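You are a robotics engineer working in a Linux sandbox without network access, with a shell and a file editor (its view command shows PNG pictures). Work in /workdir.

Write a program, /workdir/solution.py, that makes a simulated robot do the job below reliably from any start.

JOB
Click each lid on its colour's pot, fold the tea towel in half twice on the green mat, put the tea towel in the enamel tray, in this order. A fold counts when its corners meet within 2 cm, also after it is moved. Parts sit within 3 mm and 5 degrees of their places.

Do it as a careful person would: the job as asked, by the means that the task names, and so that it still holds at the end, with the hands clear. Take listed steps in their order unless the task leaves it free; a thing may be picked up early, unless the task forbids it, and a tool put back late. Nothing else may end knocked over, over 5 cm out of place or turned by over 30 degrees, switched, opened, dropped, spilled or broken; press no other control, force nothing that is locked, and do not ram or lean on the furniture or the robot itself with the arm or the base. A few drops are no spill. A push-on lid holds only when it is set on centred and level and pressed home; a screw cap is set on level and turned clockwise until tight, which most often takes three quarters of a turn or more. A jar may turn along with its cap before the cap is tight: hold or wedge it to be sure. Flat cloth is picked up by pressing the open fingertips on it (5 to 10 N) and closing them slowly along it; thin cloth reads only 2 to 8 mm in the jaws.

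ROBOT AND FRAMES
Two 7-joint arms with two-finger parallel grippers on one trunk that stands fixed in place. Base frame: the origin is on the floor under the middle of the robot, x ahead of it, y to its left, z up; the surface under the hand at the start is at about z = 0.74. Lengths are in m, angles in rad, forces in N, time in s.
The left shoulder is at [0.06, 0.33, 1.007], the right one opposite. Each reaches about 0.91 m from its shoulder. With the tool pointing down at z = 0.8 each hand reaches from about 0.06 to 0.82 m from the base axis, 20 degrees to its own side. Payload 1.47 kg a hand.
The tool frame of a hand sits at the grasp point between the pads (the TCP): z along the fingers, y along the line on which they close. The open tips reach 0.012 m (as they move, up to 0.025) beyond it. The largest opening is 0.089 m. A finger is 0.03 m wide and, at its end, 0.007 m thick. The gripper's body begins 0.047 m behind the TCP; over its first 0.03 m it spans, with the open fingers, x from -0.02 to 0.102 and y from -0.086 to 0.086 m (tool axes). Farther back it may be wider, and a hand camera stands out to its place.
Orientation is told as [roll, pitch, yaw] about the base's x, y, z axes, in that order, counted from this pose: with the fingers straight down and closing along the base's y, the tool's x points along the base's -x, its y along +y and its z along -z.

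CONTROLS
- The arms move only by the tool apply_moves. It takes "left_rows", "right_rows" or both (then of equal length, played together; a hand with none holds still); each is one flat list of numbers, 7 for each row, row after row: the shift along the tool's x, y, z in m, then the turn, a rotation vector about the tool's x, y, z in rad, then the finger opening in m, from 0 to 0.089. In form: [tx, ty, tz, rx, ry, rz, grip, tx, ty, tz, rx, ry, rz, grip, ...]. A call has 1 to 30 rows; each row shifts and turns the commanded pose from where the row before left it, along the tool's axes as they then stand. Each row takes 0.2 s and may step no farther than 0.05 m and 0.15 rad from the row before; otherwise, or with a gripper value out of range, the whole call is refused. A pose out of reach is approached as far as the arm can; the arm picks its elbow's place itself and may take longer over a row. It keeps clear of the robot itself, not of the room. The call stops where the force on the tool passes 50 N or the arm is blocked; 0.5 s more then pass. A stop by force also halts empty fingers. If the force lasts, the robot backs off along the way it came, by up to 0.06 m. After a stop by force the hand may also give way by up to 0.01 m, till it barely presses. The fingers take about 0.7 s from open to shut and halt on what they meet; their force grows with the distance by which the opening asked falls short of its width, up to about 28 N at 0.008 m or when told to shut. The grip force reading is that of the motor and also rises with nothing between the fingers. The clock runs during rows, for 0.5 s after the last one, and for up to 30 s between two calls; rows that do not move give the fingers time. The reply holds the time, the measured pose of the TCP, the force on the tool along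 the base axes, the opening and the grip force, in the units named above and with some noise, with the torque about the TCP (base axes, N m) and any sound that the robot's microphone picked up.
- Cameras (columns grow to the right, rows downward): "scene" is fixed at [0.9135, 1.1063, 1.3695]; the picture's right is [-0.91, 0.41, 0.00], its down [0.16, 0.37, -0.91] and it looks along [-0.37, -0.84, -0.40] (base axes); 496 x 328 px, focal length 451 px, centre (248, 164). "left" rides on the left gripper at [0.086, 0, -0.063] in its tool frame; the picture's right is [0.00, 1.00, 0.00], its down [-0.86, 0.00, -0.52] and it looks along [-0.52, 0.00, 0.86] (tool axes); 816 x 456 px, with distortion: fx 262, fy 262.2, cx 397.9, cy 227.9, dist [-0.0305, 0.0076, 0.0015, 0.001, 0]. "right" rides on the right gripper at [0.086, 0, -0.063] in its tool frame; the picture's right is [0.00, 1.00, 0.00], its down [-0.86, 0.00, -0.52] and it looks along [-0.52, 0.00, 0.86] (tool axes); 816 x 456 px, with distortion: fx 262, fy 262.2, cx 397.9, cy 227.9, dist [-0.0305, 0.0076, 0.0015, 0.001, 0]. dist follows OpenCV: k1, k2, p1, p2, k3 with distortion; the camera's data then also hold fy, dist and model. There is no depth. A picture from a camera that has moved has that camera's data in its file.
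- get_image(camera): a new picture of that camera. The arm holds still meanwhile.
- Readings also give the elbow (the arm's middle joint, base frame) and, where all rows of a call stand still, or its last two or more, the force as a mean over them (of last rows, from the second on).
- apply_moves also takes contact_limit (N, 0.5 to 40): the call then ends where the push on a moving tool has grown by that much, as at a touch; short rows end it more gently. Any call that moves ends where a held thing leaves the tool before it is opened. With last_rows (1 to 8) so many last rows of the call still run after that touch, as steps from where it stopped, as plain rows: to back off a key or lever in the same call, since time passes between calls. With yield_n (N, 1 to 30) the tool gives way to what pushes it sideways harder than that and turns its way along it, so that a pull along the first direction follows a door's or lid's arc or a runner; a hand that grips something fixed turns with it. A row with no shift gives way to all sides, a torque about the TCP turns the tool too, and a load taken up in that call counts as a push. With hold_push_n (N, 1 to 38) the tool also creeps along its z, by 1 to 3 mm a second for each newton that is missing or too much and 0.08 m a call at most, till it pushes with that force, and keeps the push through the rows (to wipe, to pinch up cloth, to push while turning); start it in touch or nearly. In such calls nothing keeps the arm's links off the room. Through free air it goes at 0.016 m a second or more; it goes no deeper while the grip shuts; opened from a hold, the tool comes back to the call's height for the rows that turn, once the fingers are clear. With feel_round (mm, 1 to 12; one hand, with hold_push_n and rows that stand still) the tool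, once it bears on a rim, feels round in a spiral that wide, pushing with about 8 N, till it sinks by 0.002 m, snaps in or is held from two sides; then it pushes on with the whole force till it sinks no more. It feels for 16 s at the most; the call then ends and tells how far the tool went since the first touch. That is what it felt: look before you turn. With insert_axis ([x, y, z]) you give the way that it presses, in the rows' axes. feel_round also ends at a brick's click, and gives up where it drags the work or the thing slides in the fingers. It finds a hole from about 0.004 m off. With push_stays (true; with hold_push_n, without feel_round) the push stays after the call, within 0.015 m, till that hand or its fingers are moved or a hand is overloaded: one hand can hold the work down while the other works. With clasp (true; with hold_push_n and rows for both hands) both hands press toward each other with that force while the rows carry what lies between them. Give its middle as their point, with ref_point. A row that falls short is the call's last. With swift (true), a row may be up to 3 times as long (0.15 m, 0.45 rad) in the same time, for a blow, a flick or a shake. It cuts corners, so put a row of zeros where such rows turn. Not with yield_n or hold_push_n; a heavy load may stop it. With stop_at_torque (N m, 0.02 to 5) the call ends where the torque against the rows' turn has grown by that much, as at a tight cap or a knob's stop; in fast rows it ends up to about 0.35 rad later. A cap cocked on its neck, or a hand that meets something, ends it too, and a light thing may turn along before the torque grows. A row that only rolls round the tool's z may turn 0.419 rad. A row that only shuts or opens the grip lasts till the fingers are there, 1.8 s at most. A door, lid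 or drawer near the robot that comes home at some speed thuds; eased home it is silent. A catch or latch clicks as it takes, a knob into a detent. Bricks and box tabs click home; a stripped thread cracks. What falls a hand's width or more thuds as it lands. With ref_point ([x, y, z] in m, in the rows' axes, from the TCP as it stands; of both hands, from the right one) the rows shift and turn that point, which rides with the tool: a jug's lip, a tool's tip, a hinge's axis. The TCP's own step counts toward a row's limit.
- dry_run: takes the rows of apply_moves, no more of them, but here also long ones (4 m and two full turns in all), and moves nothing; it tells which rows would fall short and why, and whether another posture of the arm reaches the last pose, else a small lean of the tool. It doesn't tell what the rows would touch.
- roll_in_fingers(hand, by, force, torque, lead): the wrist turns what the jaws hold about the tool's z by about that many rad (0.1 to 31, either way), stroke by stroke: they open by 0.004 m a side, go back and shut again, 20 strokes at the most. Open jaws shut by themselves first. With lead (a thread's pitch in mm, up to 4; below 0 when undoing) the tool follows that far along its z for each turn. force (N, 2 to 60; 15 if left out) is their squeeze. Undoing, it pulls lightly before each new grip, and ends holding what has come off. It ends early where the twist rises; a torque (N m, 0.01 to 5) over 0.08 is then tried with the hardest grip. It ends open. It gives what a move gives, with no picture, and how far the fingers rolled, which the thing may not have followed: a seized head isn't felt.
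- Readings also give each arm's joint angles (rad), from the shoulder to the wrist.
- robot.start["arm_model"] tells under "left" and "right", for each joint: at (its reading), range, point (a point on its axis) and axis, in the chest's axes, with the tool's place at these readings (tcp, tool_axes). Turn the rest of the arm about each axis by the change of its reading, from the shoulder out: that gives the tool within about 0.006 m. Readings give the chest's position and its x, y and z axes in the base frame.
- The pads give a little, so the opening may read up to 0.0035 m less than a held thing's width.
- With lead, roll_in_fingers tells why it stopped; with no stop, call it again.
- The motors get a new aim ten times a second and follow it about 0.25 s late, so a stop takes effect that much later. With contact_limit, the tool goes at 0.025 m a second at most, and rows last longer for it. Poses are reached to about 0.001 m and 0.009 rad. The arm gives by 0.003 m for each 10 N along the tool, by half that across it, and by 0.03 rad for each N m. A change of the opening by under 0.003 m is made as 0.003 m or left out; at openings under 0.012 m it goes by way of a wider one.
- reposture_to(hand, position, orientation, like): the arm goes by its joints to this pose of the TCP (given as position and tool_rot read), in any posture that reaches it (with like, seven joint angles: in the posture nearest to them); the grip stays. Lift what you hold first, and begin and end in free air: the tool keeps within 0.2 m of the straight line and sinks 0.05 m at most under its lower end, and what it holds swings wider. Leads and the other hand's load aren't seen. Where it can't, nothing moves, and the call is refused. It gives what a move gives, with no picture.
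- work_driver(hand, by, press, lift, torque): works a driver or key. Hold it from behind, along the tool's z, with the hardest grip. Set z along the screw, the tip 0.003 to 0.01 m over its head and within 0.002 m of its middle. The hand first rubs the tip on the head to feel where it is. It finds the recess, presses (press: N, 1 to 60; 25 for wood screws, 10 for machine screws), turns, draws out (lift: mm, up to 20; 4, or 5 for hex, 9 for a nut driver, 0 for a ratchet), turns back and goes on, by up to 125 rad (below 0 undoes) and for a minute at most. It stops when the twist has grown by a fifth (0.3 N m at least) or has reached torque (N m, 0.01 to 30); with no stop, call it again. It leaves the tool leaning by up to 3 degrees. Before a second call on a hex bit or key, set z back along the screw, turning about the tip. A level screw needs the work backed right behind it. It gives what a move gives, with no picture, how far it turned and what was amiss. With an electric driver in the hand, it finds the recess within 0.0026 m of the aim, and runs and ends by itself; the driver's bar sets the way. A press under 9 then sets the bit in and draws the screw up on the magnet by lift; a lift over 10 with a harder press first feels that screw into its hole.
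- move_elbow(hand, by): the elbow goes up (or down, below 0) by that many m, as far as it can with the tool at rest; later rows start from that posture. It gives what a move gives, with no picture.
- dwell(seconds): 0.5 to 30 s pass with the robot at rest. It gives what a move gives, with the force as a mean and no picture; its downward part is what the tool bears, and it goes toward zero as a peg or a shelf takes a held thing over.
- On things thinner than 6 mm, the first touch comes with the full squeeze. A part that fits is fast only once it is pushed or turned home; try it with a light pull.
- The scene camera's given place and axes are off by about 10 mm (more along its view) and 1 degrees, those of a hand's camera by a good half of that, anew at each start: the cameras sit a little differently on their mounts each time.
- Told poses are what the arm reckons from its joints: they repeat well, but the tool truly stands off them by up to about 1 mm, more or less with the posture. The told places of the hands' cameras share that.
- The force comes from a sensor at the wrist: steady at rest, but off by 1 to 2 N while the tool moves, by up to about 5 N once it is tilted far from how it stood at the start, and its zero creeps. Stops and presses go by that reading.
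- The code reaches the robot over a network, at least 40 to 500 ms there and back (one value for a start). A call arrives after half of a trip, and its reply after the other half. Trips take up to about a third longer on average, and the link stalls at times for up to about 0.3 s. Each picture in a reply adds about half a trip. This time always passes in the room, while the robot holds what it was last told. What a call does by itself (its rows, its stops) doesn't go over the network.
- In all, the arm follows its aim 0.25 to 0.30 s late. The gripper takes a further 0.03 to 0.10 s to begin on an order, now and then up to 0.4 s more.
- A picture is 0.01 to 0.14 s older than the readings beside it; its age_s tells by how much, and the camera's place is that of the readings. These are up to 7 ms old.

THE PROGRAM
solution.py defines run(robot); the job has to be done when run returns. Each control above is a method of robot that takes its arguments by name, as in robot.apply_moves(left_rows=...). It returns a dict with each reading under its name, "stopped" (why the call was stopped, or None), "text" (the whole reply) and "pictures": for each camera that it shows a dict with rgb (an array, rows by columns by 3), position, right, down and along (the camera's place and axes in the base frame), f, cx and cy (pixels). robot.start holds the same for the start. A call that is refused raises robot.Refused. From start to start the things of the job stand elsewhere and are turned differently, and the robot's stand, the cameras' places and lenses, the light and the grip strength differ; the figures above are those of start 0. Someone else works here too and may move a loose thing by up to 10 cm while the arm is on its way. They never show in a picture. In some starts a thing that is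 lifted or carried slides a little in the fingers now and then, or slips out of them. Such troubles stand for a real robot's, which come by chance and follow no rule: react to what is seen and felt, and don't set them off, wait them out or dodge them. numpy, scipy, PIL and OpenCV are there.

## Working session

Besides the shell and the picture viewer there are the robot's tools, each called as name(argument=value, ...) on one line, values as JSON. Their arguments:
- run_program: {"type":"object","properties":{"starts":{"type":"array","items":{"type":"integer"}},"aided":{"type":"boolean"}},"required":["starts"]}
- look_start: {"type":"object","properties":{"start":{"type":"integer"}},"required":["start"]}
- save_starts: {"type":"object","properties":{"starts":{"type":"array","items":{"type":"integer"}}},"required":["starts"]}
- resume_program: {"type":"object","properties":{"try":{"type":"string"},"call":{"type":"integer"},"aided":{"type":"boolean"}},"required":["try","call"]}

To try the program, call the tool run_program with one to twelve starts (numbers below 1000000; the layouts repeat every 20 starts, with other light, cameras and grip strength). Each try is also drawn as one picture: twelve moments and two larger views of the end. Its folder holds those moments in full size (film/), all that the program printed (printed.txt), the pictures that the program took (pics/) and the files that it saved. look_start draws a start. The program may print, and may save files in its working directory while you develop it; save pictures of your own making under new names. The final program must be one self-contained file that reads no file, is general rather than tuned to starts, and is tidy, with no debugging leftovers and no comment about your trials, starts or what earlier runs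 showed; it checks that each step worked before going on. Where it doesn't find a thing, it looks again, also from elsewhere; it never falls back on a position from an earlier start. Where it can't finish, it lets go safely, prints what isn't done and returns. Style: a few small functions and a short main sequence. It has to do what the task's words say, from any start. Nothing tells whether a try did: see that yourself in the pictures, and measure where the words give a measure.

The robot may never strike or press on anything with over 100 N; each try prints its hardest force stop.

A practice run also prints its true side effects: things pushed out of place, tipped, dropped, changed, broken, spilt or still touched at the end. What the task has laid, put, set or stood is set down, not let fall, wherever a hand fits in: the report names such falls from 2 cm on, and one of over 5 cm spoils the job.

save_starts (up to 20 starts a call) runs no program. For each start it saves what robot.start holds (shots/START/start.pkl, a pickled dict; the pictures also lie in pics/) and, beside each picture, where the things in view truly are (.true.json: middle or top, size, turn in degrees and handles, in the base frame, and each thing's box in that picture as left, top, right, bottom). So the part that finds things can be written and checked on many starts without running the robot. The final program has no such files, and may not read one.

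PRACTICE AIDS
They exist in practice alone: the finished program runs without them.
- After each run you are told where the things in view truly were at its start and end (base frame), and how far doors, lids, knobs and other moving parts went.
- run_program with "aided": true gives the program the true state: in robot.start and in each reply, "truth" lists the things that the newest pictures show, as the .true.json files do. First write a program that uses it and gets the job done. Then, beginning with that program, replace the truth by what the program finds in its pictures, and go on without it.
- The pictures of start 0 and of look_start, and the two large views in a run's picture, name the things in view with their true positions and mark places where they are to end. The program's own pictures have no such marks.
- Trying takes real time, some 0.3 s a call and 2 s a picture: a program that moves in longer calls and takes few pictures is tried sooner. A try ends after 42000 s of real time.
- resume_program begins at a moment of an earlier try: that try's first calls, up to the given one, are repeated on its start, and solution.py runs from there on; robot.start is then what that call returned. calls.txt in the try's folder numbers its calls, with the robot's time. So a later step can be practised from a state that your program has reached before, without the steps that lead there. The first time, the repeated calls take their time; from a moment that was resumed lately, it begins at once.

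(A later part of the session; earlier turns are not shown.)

```bash
cd /workdir && wc -l src/* && cat src/0_head.py src/1_arms.py
```

```text
   42 src/0_head.py
  120 src/1_arms.py
  148 src/2_sight.py
  108 src/3_round_sight.py
  128 src/4_towel_sight.py
  173 src/5_lids.py
  259 src/6_towel.py
  978 total
"""Clicks the lids on their pots, folds the tea towel twice on the mat and lays it in the tray."""
from collections import namedtuple

import cv2
import numpy as np
from numpy.linalg import norm
from scipy.optimize import least_squares, linear_sum_assignment
from scipy.spatial.transform import Rotation as Rot

PI = np.pi
TABLE = 0.74
MAT_HALF = np.array([0.25, 0.32])
SIDE = {'left': 1, 'right': -1}
HANDS = tuple(SIDE)
OPEN = 0.089


class Unfinished(Exception):
    """A step that could not be done."""


def unit(v):
    v = np.asarray(v, float)
    return v / np.maximum(norm(v, axis=-1, keepdims=True), 1e-9)


def heading(v):
    return np.arctan2(v[1], v[0])


def towards(angle):
    return np.array([np.cos(angle), np.sin(angle)])


def across(v):
    return np.array([-v[1], v[0]])


def bell(error, width):
    return np.exp(-(error / width) ** 2)


# ---------------------------------------------------------------- arms
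# A pose is [x, y, z, yaw, lean x, lean y]; the lean swings the fingertips out from straight down.

def tool_axes(yaw, lean):
    turn = Rot.from_rotvec([lean[1], -lean[0], 0]) * Rot.from_rotvec([0, 0, yaw])
    return turn.as_matrix() @ np.diag([-1.0, 1.0, -1.0])


def from_shoulder(hand, xy):
    return np.asarray(xy[:2]) - [0.06, 0.33 * SIDE[hand]]


def needed_lean(hand, xy, z, way=None):
    """The least lean, outward or else along the line 'way', with which the hand reaches this point."""
    out = from_shoulder(hand, xy)
    way = unit(out) if way is None or abs(way @ unit(out)) < 0.4 else way * np.sign(way @ out)
    for lean in np.arange(0, 1.5, 0.02):
        axis = np.r_[way * np.sin(lean), -np.cos(lean)]
        wrist = np.r_[out, z - 1.007] - 0.247 * axis
        if np.hypot(norm(np.cross(wrist, axis)) - 0.076, wrist @ axis) < 0.635:
            break
    return way * lean


def at(hand, xy, z, yaw, lean=None):
    """The pose whose fingertips stand where those of an upright tool at (xy, z) would."""
    lean = needed_lean(hand, xy, z) if lean is None else lean
    return np.r_[np.r_[xy[:2], z] - 0.024 * (tool_axes(yaw, lean)[:, 2] + [0, 0, 1]), yaw, lean]


def touching(hand, xy, z, yaw, onward=(0, 0)):
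    """Like 'at', but with both fingertips level and their lowest edges on the spot, even farther onward."""
    lean = needed_lean(hand, xy + onward, z, towards(yaw))
    edge = 0.015 * lean / max(norm(lean), 0.1)
    return at(hand, xy + edge, z + 0.015 * np.sin(norm(lean)), yaw, lean)


def camera_over(xy, height, yaw, tip=0.35):
    """The pose that puts the hand's camera that high above a point of the table."""
    lean = -towards(yaw) * tip
    return np.r_[np.r_[xy, TABLE + height] - tool_axes(yaw, lean) @ [0.086, 0, -0.063], yaw, lean]


def yaw_closing_along(hand, angle, xy, later_turn=0.0):
    """The yaw that closes the jaws along this angle and leaves the wrist most room."""
    easiest = heading(from_shoulder(hand, xy)) / 2 + SIDE[hand] * PI - later_turn / 2
    return easiest + (angle - easiest) % PI - PI / 2


def row(a, b, grip):
    first, second = tool_axes(a[3], a[4:]), tool_axes(b[3], b[4:])
    return [*(first.T @ (b[:3] - a[:3])), *Rot.from_matrix(first.T @ second).as_rotvec(), grip]


class Rig:
    """The robot, its latest readings and what is known of the cameras and the mat."""

    def __init__(self, robot):
        self.robot, self.last = robot, robot.start
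        self.grip = {hand: OPEN for hand in HANDS}
        self.mount = {hand: np.zeros(6) for hand in HANDS}
        self.cast = {hand: np.zeros(2) for hand in HANDS}
        self.mat = None
        self.snaps = 0          # how many the microphone has picked up
        self.free_edge = -1     # the towel's edge that was laid down first: -1 near, 1 far

    def pose(self, hand):
        turn = Rot.from_euler('xyz', self.last[hand + '_tool_rot'])
        place, along = self.last[hand + '_position'], turn.apply([0, 0, -1])
        lean = unit(along[:2]) * np.arctan2(norm(along[:2]), -along[2])
        yaw = heading((Rot.from_rotvec([-lean[1], lean[0], 0]) * turn).apply([1, 0, 0]))
        wrist = heading(from_shoulder(hand, place)) + SIDE[hand] * (PI + self.last[hand + '_joint angles'][6])
        return np.r_[place, yaw + 2 * PI * np.round((wrist - yaw) / (2 * PI)), lean]

    def nudged(self, hand, x=0.0, y=0.0, z=0.0):
        """The pose that has the fingertips so far from where they are."""
        pose = self.pose(hand)
        place = pose[:3] + 0.024 * (tool_axes(pose[3], pose[4:])[:, 2] + [0, 0, 1]) + [x, y, z]
        return at(hand, place, place[2], pose[3])

    def gap(self, hand):
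        return self.last[hand + '_finger_gap']

    def holds(self, *hands):
        return all(self.grip[hand] == 0 and 0.001 < self.gap(hand) < 0.018 for hand in hands)

    def play(self, rows, **options):
        """Plays rows for one or both hands; tells whether all of them ran."""
        for k in range(0, max(map(len, rows.values())), 30):
            flat = {hand + '_rows': np.ravel(rows[hand][k:k + 30]).tolist() for hand in rows}
            self.last = self.robot.apply_moves(**flat, **options)
            self.snaps += 'snap' in self.last['text'].partition('heard:')[2]
            if self.last['stopped']:
                return False
        return True

    def go(self, ways, grip=None, step=0.048, swift=False, **options):
        """Moves hands through poses ({hand: [pose, ...]}), in step with each other."""
        turn = 0.138
        if swift:
            step, turn, options = 0.12, 0.38, dict(options, swift=True)
        if grip is not None:
            self.grip.update(dict.fromkeys(ways, grip))
        paths = {hand: [self.pose(hand)] for hand in ways}
        for aims in zip(*ways.values()):
            legs = [aim - paths[hand][-1] for hand, aim in zip(ways, aims)]
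            count = int(max(max(norm(leg[:3]) / step, norm(leg[3:]) / turn) for leg in legs)) + 1
            for hand, aim in zip(ways, aims):
                paths[hand] += list(np.linspace(paths[hand][-1], aim, count + 1)[1:])
        rows = {hand: [row(a, b, self.grip[hand]) for a, b in zip(path, path[1:])] for hand, path in paths.items()}
        return self.play(rows, **options)

    def fingers(self, hands, gaps):
        self.grip.update(dict.fromkeys(hands, gaps[-1]))
        return self.play({hand: [[0] * 6 + [gap] for gap in gaps] for hand in hands})

    def view(self, hand):
        return View(self.robot.get_image(camera=hand)['pictures'][hand], self.mount[hand], self.cast[hand])
```

```bash
cd /workdir && cat src/2_sight.py src/3_round_sight.py
```

```text
# ---------------------------------------------------------------- cameras

MAT_TINT = np.array([-0.44, -0.17])     # log(red / green), log(blue / green) under white light
CELL = 0.002                            # the grain of plans drawn from pictures


class View:
    """A hand camera's picture and geometry; mount (shift, turn) and cast are the camera's errors."""

    def __init__(self, picture, mount, cast):
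        self.rgb = picture['rgb']
        self.lens = np.array([[picture['f'], 0, picture['cx']], [0, picture['fy'], picture['cy']], [0, 0, 1.0]])
        self.dist = np.array(picture['dist'], float)
        self.told_axes = Rot.from_matrix(np.array([picture[k] for k in ('right', 'down', 'along')]).T).as_matrix()
        self.told_place = np.array(picture['position'], float)
        self.correct(mount)
        smooth = cv2.GaussianBlur(self.rgb.astype(np.float32), (0, 0), 0.8)
        self.light = smooth[..., 1]
        self.tint = np.log((smooth[..., ::2] + 4) / (smooth[..., 1:2] + 4)) - cast
        red, blue = np.moveaxis(self.tint + cast, -1, 0)
        self.mat = biggest(closed((red < -0.2) & (blue < 0.15) & (blue - red > 0.12) & (self.light > 25), 1))
        self.mat_tints = (self.tint + cast)[self.mat]

    def correct(self, mount):
        self.place = self.told_place + self.told_axes @ mount[:3]
        self.axes = self.told_axes @ Rot.from_rotvec(mount[3:]).as_matrix()

    def pixel(self, points):
        local = (np.asarray(points, float) - self.place) @ self.axes
        x, y = np.moveaxis(np.clip(local[..., :2] / np.maximum(local[..., 2:], 1e-6), -2.2, 2.2), -1, 0)
        k1, k2, p1, p2, k3 = self.dist
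        r2 = x * x + y * y
        radial = 1 + r2 * (k1 + r2 * (k2 + r2 * k3))
        u = x * radial + 2 * p1 * x * y + p2 * (r2 + 2 * x * x)
        v = y * radial + p1 * (r2 + 2 * y * y) + 2 * p2 * x * y
        return np.stack([u, v], -1) * np.diag(self.lens)[:2] + self.lens[:2, 2]

    def rays(self, pixels):
        flat = cv2.undistortPoints(np.asarray(pixels, float).reshape(-1, 1, 2), self.lens, self.dist)[:, 0]
        return np.c_[flat, np.ones(len(flat))]

    def ground(self, rays, z):
        way = rays @ self.axes.T
        return self.place[:2] + way[:, :2] * (z - self.place[2]) / np.minimum(way[:, 2:], -1e-3)

    def read(self, image, xy, z):
        """The values of an image (of this picture's shape) at points of a level plane."""
        pixels = self.pixel(np.concatenate([xy, np.full_like(xy[..., :1], z)], -1))
        return sample(image, pixels)


def sample(image, pixels):
    spots = np.asarray(pixels, np.float32).reshape(len(pixels), -1, 2)
    values = cv2.remap(image.astype(np.float32), spots, None, cv2.INTER_LINEAR)
    return values.reshape(pixels.shape[:-1] + image.shape[2:])


def grid(low, high, cell):
    return np.stack(np.meshgrid(*[np.arange(a, b, cell) for a, b in zip(low, high)], indexing='ij'), -1)


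def morphed(mask, how, radius):
    ball = cv2.getStructuringElement(cv2.MORPH_ELLIPSE, (2 * radius + 1,) * 2)
    return cv2.morphologyEx(mask.astype(np.uint8), how, ball) > 0


def closed(mask, radius):
    return morphed(mask, cv2.MORPH_CLOSE, radius)


def opened(mask, radius):
    return morphed(mask, cv2.MORPH_OPEN, radius)


def biggest(mask):
    count, labels, stats, _ = cv2.connectedComponentsWithStats(mask.astype(np.uint8), connectivity=4)
    return labels == 1 + np.argmax(stats[1:, 4]) if count > 1 else mask


def border(mask):
    """The (column, row) points round a mask's one patch."""
    found = cv2.findContours(mask.astype(np.uint8), cv2.RETR_EXTERNAL, cv2.CHAIN_APPROX_NONE)[0]
    return max(found, key=len)[:, 0].astype(float) if found else np.zeros((0, 2))


def area(outline):
    return cv2.contourArea(outline.astype(np.float32))


def long_axis(outline):
    """The direction (leftward) of the longer side of the least rectangle round an outline."""
    _, (a, b), turn = cv2.minAreaRect(outline.astype(np.float32))
    along = towards(np.radians(turn) + (PI / 2 if b > a else 0))
    return along * np.sign(along[1] or 1)


def softened(misfit):
    """Residuals for a least-squares fit that outliers hardly pull."""
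    return np.sign(misfit) * np.sqrt(np.log1p(misfit ** 2))


def mat_edge(view):
    """Rays to the points where the mat meets wood."""
    points = border(view.mat)
    if len(points) < 50:
        return np.zeros((0, 3))
    normal = unit(np.roll(points, -4, 0) - np.roll(points, 4, 0))[:, ::-1] * [-1, 1]
    steps = np.arange(-4, 5.01, 0.5)
    colours = sample(view.rgb, points[:, None] + steps[:, None] * normal[:, None])
    redness = colours[..., 0] - colours[..., 1]
    inner, outer = redness[:, :3].mean(1), redness[:, -3:].mean(1)
    share = np.clip((redness - inner[:, None]) / np.maximum(outer - inner, 1)[:, None], 0, 1)
    edge = points + (steps[-1] + 0.25 - 0.5 * share.sum(1))[:, None] * normal
    red, green, blue = (colours[:, -3:].mean(1) + 4).T
    half = np.array(view.mat.shape[::-1]) / 2
    good = (red > 1.12 * green) & (green > 1.15 * blue) & (outer - inner > 25) & (abs(points - half) < half - 7).all(1)
    return view.rays(edge[good][::2]) if good.any() else np.zeros((0, 3))


def calibrate(rig, views):
    """Fits the mat's place and the cameras' errors to the mat as seen in [(hand, view), ...]."""
    edges = [mat_edge(view) for _, view in views]
    cells = grid((0, -1), (1.3, 0.7), 0.004)
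    green = biggest(opened(np.max([view.read(view.mat, cells, TABLE) > 0.5 for _, view in views], 0), 3))
    if green.sum() < 5000:
        raise Unfinished('the green mat is not in sight')
    middle, _, turn = cv2.minAreaRect(cells[green].astype(np.float32))
    x = np.r_[np.zeros(12), middle, (np.radians(turn) + PI / 4) % (PI / 2) - PI / 4, 0, 0]
    spread = np.tile([0.005] * 3 + [0.01] * 3, 2)

    def cost(x, scale):
        misfit = []
        for (hand, view), rays in zip(views, edges):
            k = HANDS.index(hand)
            view.correct(x[6 * k:6 * k + 6])
            points = view.ground(rays, TABLE)
            off = (abs((points - x[12:14]) @ np.c_[towards(x[14]), across(towards(x[14]))]) - MAT_HALF).max(1)
            distance = np.hypot(norm(points - view.place[:2], axis=1), view.place[2] - TABLE)
            misfit.append(off * 0.4 / distance - x[15 + k])
        return np.r_[0.5 * softened(np.concatenate(misfit) / scale), x[:12] / spread, x[15:] / 0.0003]

    for scale in (0.01, 0.003, 0.001, 0.0005):
        x = least_squares(cost, x, x_scale=0.003, max_nfev=15, args=(scale,)).x
    rig.mount, rig.mat = {'left': x[:6], 'right': x[6:12]}, x[12:14]
    for hand in HANDS:
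        rig.cast[hand] = np.median(np.concatenate([view.mat_tints for own, view in views if own == hand]), 0) - MAT_TINT


# ---------------------------------------------------------------- seeing the lids, the pots and the tray

TINTS = {'wood': (0.21, -0.31), 'mat': MAT_TINT, 'plain': (0, 0),
         'pink': (0.35, 0.2), 'green': (-0.5, -0.47), 'red': (0.8, -0.03)}
COLOURS = 'red', 'green', 'pink', 'white', 'black'
Round = namedtuple('Round', 'radius height z')      # z: the usual height of its middle
LID, POT = Round(0.021, 0.016, 0.757), Round(0.0175, 0.026, 0.776)
PITCH = 0.056                                       # from pot to pot in the rack
TRAY_HALF, TRAY_FLOOR, TRAY_RIM = np.array([0.15, 0.1175]), 0.753, 0.774
RING = towards(np.arange(96) * PI / 48).T


def colour_masks(view):
    """For each of TINTS and COLOURS, the pixels that show it."""
    nearest = np.argmin([norm(view.tint - tint, axis=-1) for tint in TINTS.values()], 0)
    nearest[(view.light < 35) & (norm(view.tint, axis=-1) < 0.3)] = list(TINTS).index('plain')
    masks = {name: nearest == k for k, name in enumerate(TINTS)}
    return dict(masks, white=masks['plain'] & (view.light > 85), black=masks['plain'] & (view.light < 135))


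def rims(pose, shape):
    """Points round both rims of a cylinder; its pose is [x, y, z, turn about x, turn about y]."""
    points = np.c_[np.r_[RING, RING] * shape.radius, np.repeat([0.5, -0.5], len(RING)) * shape.height]
    return Rot.from_rotvec([*pose[3:], 0]).apply(points) + pose[:3]


def outline_reach(view, own, behind, points, span):
    """Directions in the picture, and how far along each the thing near these points reaches."""
    ways, pixels = RING[::2], view.pixel(points)
    edge = pixels[np.argmax(pixels @ ways.T, 0)]
    steps = np.arange(-span - 2.5, span + 2.6, 0.5)
    lines = edge[:, None] + steps[:, None] * ways[:, None]
    colours = sample(view.rgb, lines)
    change = norm(colours[:, 6:-4] - colours[:, 4:-6], axis=2)
    rating = change * sample(own, lines)[:, :-10] * sample(behind, lines)[:, 10:]
    best = rating.argmax(1)[:, None]
    weight = np.maximum(change - np.take_along_axis(change, best, 1) / 2, 0) * (abs(np.arange(change.shape[1]) - best) <= 3)
    reach = (edge * ways).sum(1) + weight @ steps[5:-5] / np.maximum(weight.sum(1), 1e-6)
    return ways[rating.max(1) > 5], reach[rating.max(1) > 5]


def fit_round(view, colour, shape, guess, spread):
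    """The pose of a lid or pot near a guess, and the share of its outline that bears it out."""
    masks = colour_masks(view)
    own, behind = masks[colour], ~masks[colour] & ~masks['black']
    scaled = np.zeros(5)
    for span, scale in ((0.01, 2), (0.005, 1), (0.002, 0.5)):
        span = np.ceil(span * view.lens[0, 0] / norm(view.place - guess[:3]))
        ways, reach = outline_reach(view, own, behind, rims(guess + scaled * spread, shape), span)

        def misfit(x):
            return (view.pixel(rims(guess + x * spread, shape)) @ ways.T).max(0) - reach

        scaled = least_squares(lambda x: np.r_[softened(misfit(x) / scale), x], scaled, max_nfev=20).x
    return guess + scaled * spread, np.sum(abs(misfit(scaled)) < 1) / 48


def spot_scores(plans, shape):
    """For each colour and cell, how well a round thing of this shape explains the plans of all views."""
    radius = norm(grid((-0.036, -0.036), (0.037, 0.037), CELL), axis=-1)
    inside, around = radius < shape.radius - 0.003, abs(radius - shape.radius - 0.01) < 0.004
    kernel = inside / inside.sum() - 1.3 * around / around.sum()
    return {colour: np.min([cv2.filter2D(plan[colour], -1, kernel) for plan in plans], 0) for colour in COLOURS}


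def find_set(views, middle):
    """Where the pots and the loose lids are around this point, each as {colour: xy}."""
    cells = grid(middle - [0.2, 0.36], middle + [0.25, 0.36], CELL)
    masks = [colour_masks(view) for view in views]
    pots, lids = [spot_scores([{colour: view.read(mask[colour], cells, shape.z) for colour in COLOURS}
                               for view, mask in zip(views, masks)], shape) for shape in (POT, LID)]
    any_pot = np.max(list(pots.values()), 0).clip(0)

    def rack(angle):
        slots = np.round(np.outer(np.arange(-2, 3), towards(angle)) * PITCH / CELL).astype(int)
        total = sum(np.roll(any_pot, -slot, (0, 1)) for slot in slots)
        return total.max(), (slots + np.unravel_index(total.argmax(), total.shape)) % total.shape

    score, slots = max(map(rack, np.arange(0, PI, 0.015)), key=lambda found: found[0])
    if score < 2:
        return {}, {}
    slots = tuple(slots.T)
    order = linear_sum_assignment([-pots[colour][slots] for colour in COLOURS])[1]
    loose = norm(cells[:, :, None] - cells[slots], axis=-1).min(-1) > 0.03
    lids = {colour: (score * loose).ravel() for colour, score in lids.items()}
    return (dict(zip(COLOURS, cells[slots][order])),
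            {colour: cells.reshape(-1, 2)[score.argmax()] for colour, score in lids.items() if score.max() > 0.35})


def fit_rectangle(outline, half, guess):
    """[x, y, heading of its first axis] of the rectangle of this half size that an outline follows best."""
    def misfit(x):
        local = (outline - x[:2]) @ np.c_[towards(x[2]), across(towards(x[2]))]
        return softened((abs(local) - half).max(1) / 0.002)

    return least_squares(misfit, guess, x_scale=0.003).x


def find_tray(view):
    """The middle of the tray and the direction of its length (leftward), or None."""
    cells = grid(view.place[:2] - 0.35, view.place[:2] + 0.35, CELL)
    white = opened(closed(view.read(colour_masks(view)['white'], cells, TRAY_RIM) > 0.5, 2), 8)
    for patch in cv2.findContours(white.astype(np.uint8), cv2.RETR_EXTERNAL, cv2.CHAIN_APPROX_NONE)[0]:
        outline = cells[patch[:, 0, 1], patch[:, 0, 0]]
        if abs(area(outline) / (4 * TRAY_HALF.prod()) - 1) < 0.15:
            x = fit_rectangle(outline, TRAY_HALF, np.r_[outline.mean(0), heading(long_axis(outline))])
            return x[:2], towards(x[2])
    return None
```

```bash
cd /workdir && cat src/4_towel_sight.py src/5_lids.py
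```

```text
# ---------------------------------------------------------------- seeing the towel

LONG, SHORT = 0.433, 0.313      # the towel's edges
STRIPES = 0.038                 # how far its pairs of stripes run from the short edges
Tip = namedtuple('Tip', 'index place inward sharp clean long_edge')


def towel_outline(view, middle, half, z, mat):
    """The towel's outline within a box, anticlockwise and evenly spaced; empty if it isn't there."""
    cells = grid(middle - half, middle + half, CELL)
    red, blue = view.tint[..., 0], view.tint[..., 1]
    yellow = opened((blue < -0.22) & (red > -0.12) & (red < -0.41 * blue) & (view.light > 20), 1)
    yellow = view.read(yellow, cells, z) > 0.5
    not_mat = view.read((red > -0.15) & (view.light > 12), cells, z) > 0.5
    on_mat = (abs(cells - mat) < MAT_HALF - 0.008).all(-1) & (cells[..., 1] < mat[1] + 0.28)
    body = biggest(closed(yellow, 6))
    nearby = morphed(body, cv2.MORPH_DILATE, 20)
    mask = biggest(opened(closed(not_mat & np.where(on_mat, nearby, body) | body & yellow, 1), 1))
    if mask.sum() * CELL ** 2 < 0.005:
        return np.zeros((0, 2))
    points = cells[0, 0] + border(mask)[:, ::-1] * CELL
    points = (points + np.roll(points, 1, 0) + np.roll(points, -1, 0)) / 3
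    run = np.cumsum(norm(points - np.roll(points, 1, 0), axis=1))
    points = np.stack([np.interp(np.arange(0, run[-1], CELL), run, p, period=run[-1]) for p in points.T], 1)
    return points if cv2.contourArea(points.astype(np.float32), True) > 0 else points[::-1]


def fit_line(points):
    """Middle, direction (first to last) and scatter of points along a line."""
    middle = points.mean(0)
    _, sizes, axes = np.linalg.svd(points - middle, full_matrices=False)
    return middle, axes[0] * np.sign(axes[0] @ (points[-1] - points[0])), sizes[1] / np.sqrt(len(points))


def striped(view, corner, short_edge, long_edge):
    """0 to 1: how clearly the stripes run beside this edge of a corner."""
    spots = grid((0.006, -0.03), (0.04, 0.031), CELL) + [0, STRIPES]
    redness = np.median(view.read(view.tint[..., 0], corner + spots @ [short_edge, long_edge], TABLE + 0.004), 0)
    return np.clip((redness[10:21].mean() - max(redness[:7].mean(), redness[-6:].mean())) / 0.08, 0, 1)


def tips(outline, view):
    """The points that jut out; 'clean' rates each as a true corner that lies flat."""
    def opening(span):
        ahead, behind = unit(np.roll(outline, -span, 0) - outline), unit(np.roll(outline, span, 0) - outline)
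        return (heading(behind.T) - heading(ahead.T)) % (2 * PI), unit(ahead + behind)

    jut, inward = 0.7 * opening(10)[0] + 0.3 * opening(25)[0], opening(15)[1]
    found = []
    for i in np.flatnonzero((jut < 2.55) & (jut == np.min([np.roll(jut, k) for k in range(-14, 15)], 0))):
        (p, a, scatter_a), (q, b, scatter_b) = [
            fit_line(np.take(outline, i + way * np.arange(4, 22), 0, mode='wrap')) for way in (1, -1)]
        square, long_edge, corner = bell(a @ b, 0.35), a, outline[i]
        if square > 0.1:
            corner = p + a * np.linalg.solve(np.c_[a, -b], q - p)[0]
            square *= bell(max(scatter_a, scatter_b), 0.0025) * bell(norm(corner - outline[i]), 0.015)
            marks = striped(view, corner, a, b), striped(view, corner, b, a)
            square, long_edge = square * abs(marks[0] - marks[1]), b if marks[0] > marks[1] else a
        found.append(Tip(i, outline[i], inward[i], np.clip(2.55 - jut[i], 0, 1), square, long_edge))
    return found


def lies_beyond(outline, pair):
    """Whether the towel lies on the far side of the line between two tips."""
    return (outline.mean(0) - pair['left'].place) @ across(pair['right'].place - pair['left'].place) > 0


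def best_pair(outline, found):
    """The tips for the two hands: the ends of a long edge if possible, else far-flung ones."""
    def rating(pair):
        left, right = pair['left'], pair['right']
        span, way = norm(right.place - left.place), unit(right.place - left.place)
        overreach = sum(max(norm(from_shoulder(hand, pinch_point(pair[hand]))) - 0.71, 0) for hand in HANDS)
        if span < 0.33 or overreach > 0.04 or way[1] > -0.3:
            return 0
        between = np.roll(outline, -left.index, 0)[:(right.index - left.index) % len(outline)]
        straight = bell(np.percentile(abs((between - left.place) @ across(way)), 80), 0.02)
        pointing = left.clean * bell(norm(left.long_edge - way), 0.3) + right.clean * bell(norm(right.long_edge + way), 0.3)
        edge = (3 if lies_beyond(outline, pair) else 1.5) * pointing + 2 * straight
        return edge * bell(span - 0.42, 0.09) + 0.2 * (left.sharp + right.sharp) + 8 * (min(span, 0.5) - 0.38) - 20 * overreach

    pair = max(({'left': left, 'right': right} for left in found for right in found), key=rating, default=None)
    return pair if pair and rating(pair) > 0.3 else None


def pinch_point(tip, inset=0.024):
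    return tip.place + inset * tip.inward


Sheet = namedtuple('Sheet', 'middle along length widths near far')


def as_sheet(outline):
    """The outline taken as a rectangle: 'along' is its long axis (leftward), and 'widths' and 'near'
    give its width and its near edge's points at even steps from the right end to the left."""
    along = long_axis(outline)
    away = -across(along)
    s, t = outline @ along, outline @ away
    ends = np.percentile(s, [4, 96])
    stations = np.linspace(ends[0] + 0.025, ends[1] - 0.025, 21)
    near, far = np.array([[f(t[abs(s - k) < 0.003]) for k in stations] for f in (np.min, np.max)])
    middle = ends.mean() * along + np.median(near + far) / 2 * away
    edges = [np.outer(stations, along) + np.outer(edge, away) for edge in (near, far)]
    return Sheet(middle, along, ends[1] - ends[0], far - near, *edges)


def exit_point(outline, start, way):
    """Where the line from start along way leaves the outline."""
    close = abs((outline - start) @ across(way)) < 0.012
    reach = (outline[close] - start) @ way
    return start + way * np.median(reach[reach > reach.max() - 0.01])


def sheet_corners(outline):
    """The corners of a spread towel as {(hand, edge): (tip, inward, shortfall)}; edge is -1 near, 1 far.
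    The shortfall is how far the tip stays inside the rectangle that the towel's edges mark."""
    sheet = as_sheet(outline)
    x = fit_rectangle(outline, [LONG / 2, SHORT / 2], np.r_[sheet.middle, heading(sheet.along)])
    found = {}
    for hand in HANDS:
        for edge in (-1, 1):
            sideways, forward = SIDE[hand] * towards(x[2]), -edge * across(towards(x[2]))
            outward = unit(sideways + forward)
            beyond = (outline - x[:2] - sideways * LONG / 2 - forward * SHORT / 2) @ outward
            found[hand, edge] = outline[beyond > beyond.max() - 0.002].mean(0), -outward, -beyond.max()
    return found


# ---------------------------------------------------------------- first look, and the lids

LID_YAW = 1.5 * PI      # the camera then looks along the table, away from the light
UNDER_TCP = 0.0172      # how far below the TCP the middle of a held lid is
SEATED = 0.789          # the middle of a lid that sits on its pot


def survey(rig):
    """Finds the mat and calibrates both hand cameras on it."""
    views = [(hand, View(rig.robot.start['pictures'][hand], np.zeros(6), 0)) for hand in HANDS]

    def look(left, right):
        rig.go({'left': [left], 'right': [right]}, swift=True)
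        views.extend((hand, rig.view(hand)) for hand in HANDS)

    look(at('left', (0.4, 0.33), 1.1, PI, np.array([0.2, 0])), at('right', (0.45, -0.22), 1.15, -PI, np.array([0.35, 0])))
    calibrate(rig, views)
    look(at('left', rig.mat + [-0.18, 0.39], 0.95, PI / 2), camera_over(rig.mat + [-0.1, -0.05], 0.47, -PI / 2))
    look(camera_over(rig.mat + [-0.03, 0.28], 0.45, PI), camera_over(rig.mat + [-0.05, -0.12], 0.45, -PI))
    look(at('left', rig.mat + [-0.18, 0.57], 0.95, 1.5 * PI), camera_over(rig.mat + [-0.1, -0.1], 0.4, -1.5 * PI))
    calibrate(rig, views)


def look_down(rig, xy, height, yaw=LID_YAW, tip=0.45):
    """The left camera's view from that high above a point."""
    clear = rig.nudged('left', z=max(0, 0.85 - rig.pose('left')[2]))
    rig.go({'left': [clear, camera_over(xy, height, yaw, tip)]}, swift=True)
    return rig.view('left')


def look_for_set(rig, wanted):
    """The pots and the loose lids; looks from elsewhere too while a wanted lid isn't found."""
    for shift in ((-0.15, 0.49), (-0.1, 0.42), (-0.05, 0.58), (0.05, 0.4)):
        middle = rig.mat + shift
        pots, lids = find_set([look_down(rig, middle + [0, y], 0.36) for y in (0.1, -0.05)], middle)
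        if pots and all(colour in lids for colour in wanted):
            break
    if not pots:
        raise Unfinished('the pots are not in sight')
    return pots, lids


def look_closely(rig, colour, shape, xy, yaw=LID_YAW):
    """The exact place of a lid or pot, seen from straight above; None if it is no longer there."""
    view = look_down(rig, xy, shape.z + 0.17 - TABLE, yaw, 0.25)
    pose, share = fit_round(view, colour, shape, np.r_[xy, shape.z, 0, 0], np.array([0.02, 0.02, 0.005, 0, 0]))
    return pose[:2] if share > 0.6 else None


def true_up(rig, pots):
    """Corrects the left camera's place by seeing one pot from opposite sides."""
    for colour in ('pink', 'red', 'green'):
        turned, usual = [look_closely(rig, colour, POT, pots[colour], yaw) for yaw in (LID_YAW - PI, LID_YAW)]
        if turned is not None and usual is not None:
            rig.mount['left'][:3] += rig.view('left').told_axes.T @ np.r_[turned - usual, 0] / 2
            return


def roomy_yaw(xy, lids, pots):
    """The yaw at which the open fingers round this lid keep clear of the other lids and the rack."""
    finger = grid((-0.015, 0.028), (0.016, 0.037), 0.005).reshape(-1, 2)

    def rating(yaw):
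        points = xy + np.r_[finger, -finger] @ [towards(yaw), across(towards(yaw))]
        room = [norm(points - place, axis=1).min() - radius
                for places, radius in ((lids, LID.radius), (pots, 0.036)) for place in places]
        return min(*room, 0.007) - 0.001 * abs(yaw - LID_YAW)

    return max(LID_YAW + np.arange(-12, 4) * 0.2, key=rating)


def touch_down(rig, xy, z, force):
    """Lowers the left hand toward z until it meets something; gives the height that it reached."""
    rig.go({'left': [at('left', xy, z, rig.pose('left')[3])]}, step=0.003, contact_limit=force)
    return rig.pose('left')[2]


def holds_lid(rig):
    return rig.grip['left'] < 2 * LID.radius and abs(rig.gap('left') - 0.043) < 0.005


def pick_lid(rig, colour, xy, yaw):
    """Picks up a lid; gives how far it sits from the TCP toward the yaw, or None unless it is held level."""
    rig.go({'left': [at('left', xy, z, yaw) for z in (0.83, 0.797)]}, grip=0.056)
    if touch_down(rig, xy, TABLE + 0.018, 3) > 0.778:
        return None
    rig.go({'left': [at('left', xy, rig.pose('left')[2] + 0.0025, yaw)]})
    rig.fingers(['left'], [0.048, 0.03])
    offset = (xy - rig.pose('left')[:2]) @ towards(yaw)
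    rig.go({'left': [at('left', xy, 0.81, yaw)]}, step=0.02)
    guess = np.r_[rig.pose('left')[:3] - [0, 0, UNDER_TCP], 0, 0]
    pose, share = fit_round(rig.view('left'), colour, LID, guess, np.array([0.004, 0.004, 0.003, 0.3, 0.3]))
    level = share > 0.25 and norm(pose[3:]) < 0.1 and norm((pose - guess)[:3]) < 0.007
    return offset if holds_lid(rig) and level and rig.gap('left') < 0.0434 else None


def carry_lid(rig, xy, yaw, pots):
    """Carries the lid there, no higher than the pots on its way require."""
    start = rig.pose('left')
    path = np.linspace(start, at('left', xy, 0.8, yaw), int(norm(start[:2] - xy) / 0.025) + 2)
    path[:, 2] = [0.828 if min(norm(pose[:2] - pot) for pot in pots) < 0.075 else 0.81 for pose in path]
    return rig.go({'left': list(path)}) and holds_lid(rig)


def release_lid(rig):
    rig.fingers(['left'], [0.056])
    rig.go({'left': [rig.nudged('left', z=0.03)]}, step=0.02)


def set_lid_down(rig, xy, pots):
    """Sets the lid down flat, to be picked up anew."""
    if carry_lid(rig, xy, LID_YAW, pots):
        touch_down(rig, xy, TABLE + 0.02, 6)
    release_lid(rig)


def seat_lid(rig, xy):
    """Lowers the lid on to its pot, feeling round if it meets the rim; tells whether it sits."""
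    rig.go({'left': [at('left', xy, 0.819, rig.pose('left')[3])]})
    if touch_down(rig, xy, SEATED + UNDER_TCP - 0.005, 4) > SEATED + UNDER_TCP + 0.003:
        rig.play({'left': [[0] * 6 + [rig.grip['left']]] * 3}, hold_push_n=10, feel_round=4)
    return abs(rig.pose('left')[2] - SEATED - UNDER_TCP) < 0.0035


def press_lid(rig, xy, snaps):
    """Presses on the lid with the fingertips until it clicks; tells whether it did."""
    for force in (20, 38):
        if rig.snaps == snaps:
            rig.fingers(['left'], [0.02])
            rig.go({'left': [at('left', xy, SEATED + 0.038, rig.pose('left')[3])]})
            rig.play({'left': [[0] * 6 + [0.02]] * 8}, hold_push_n=force)
    return rig.snaps > snaps


def fit_lid(rig, colour, pots, lids, flat_places):
    """One go at clicking a lid on its pot; one that isn't held level is set down flat instead."""
    pot = look_closely(rig, colour, POT, pots[colour])
    lid = None if pot is None else look_closely(rig, colour, LID, lids[colour])
    if lid is None:
        return False
    others = [place for other, place in lids.items() if other != colour]
    offset = pick_lid(rig, colour, lid, roomy_yaw(lid, others, pots.values()))
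    if offset is not None:
        flat_places.append(lid)
        yaw = LID_YAW + heading(long_axis(np.array(list(pots.values())))) - PI / 2
        aim, snaps = pot - offset * towards(yaw), rig.snaps
        if carry_lid(rig, aim, yaw, pots.values()) and (seat_lid(rig, aim) or rig.snaps > snaps):
            release_lid(rig)
            return press_lid(rig, pot, snaps)
    if holds_lid(rig):
        free = [place for place in flat_places if all(norm(place - other) > 0.055 for other in others)]
        set_lid_down(rig, min(free, key=lambda place: norm(place - rig.pose('left')[:2])), pots.values())
    else:
        release_lid(rig)
    return False


def click_lids(rig):
    """Clicks each lid on its pot, the ones near the middle of the rack first."""
    due, flat_places = set(COLOURS), [rig.mat + [-0.17, 0.26], rig.mat + [-0.05, 0.26]]
    pots, lids = look_for_set(rig, due)
    true_up(rig, pots)
    for _ in range(20):
        middle = np.mean(list(pots.values()), 0)
        colour = min(due & set(lids), key=lambda name: norm(lids[name] - middle), default=None)
        if colour and fit_lid(rig, colour, pots, lids, flat_places):
            due.remove(colour)
            del lids[colour]
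        else:
            pots, lids = look_for_set(rig, due)
        if not due:
            return
    raise Unfinished('not clicked on: the ' + ', '.join(sorted(due)) + ' lid')
```

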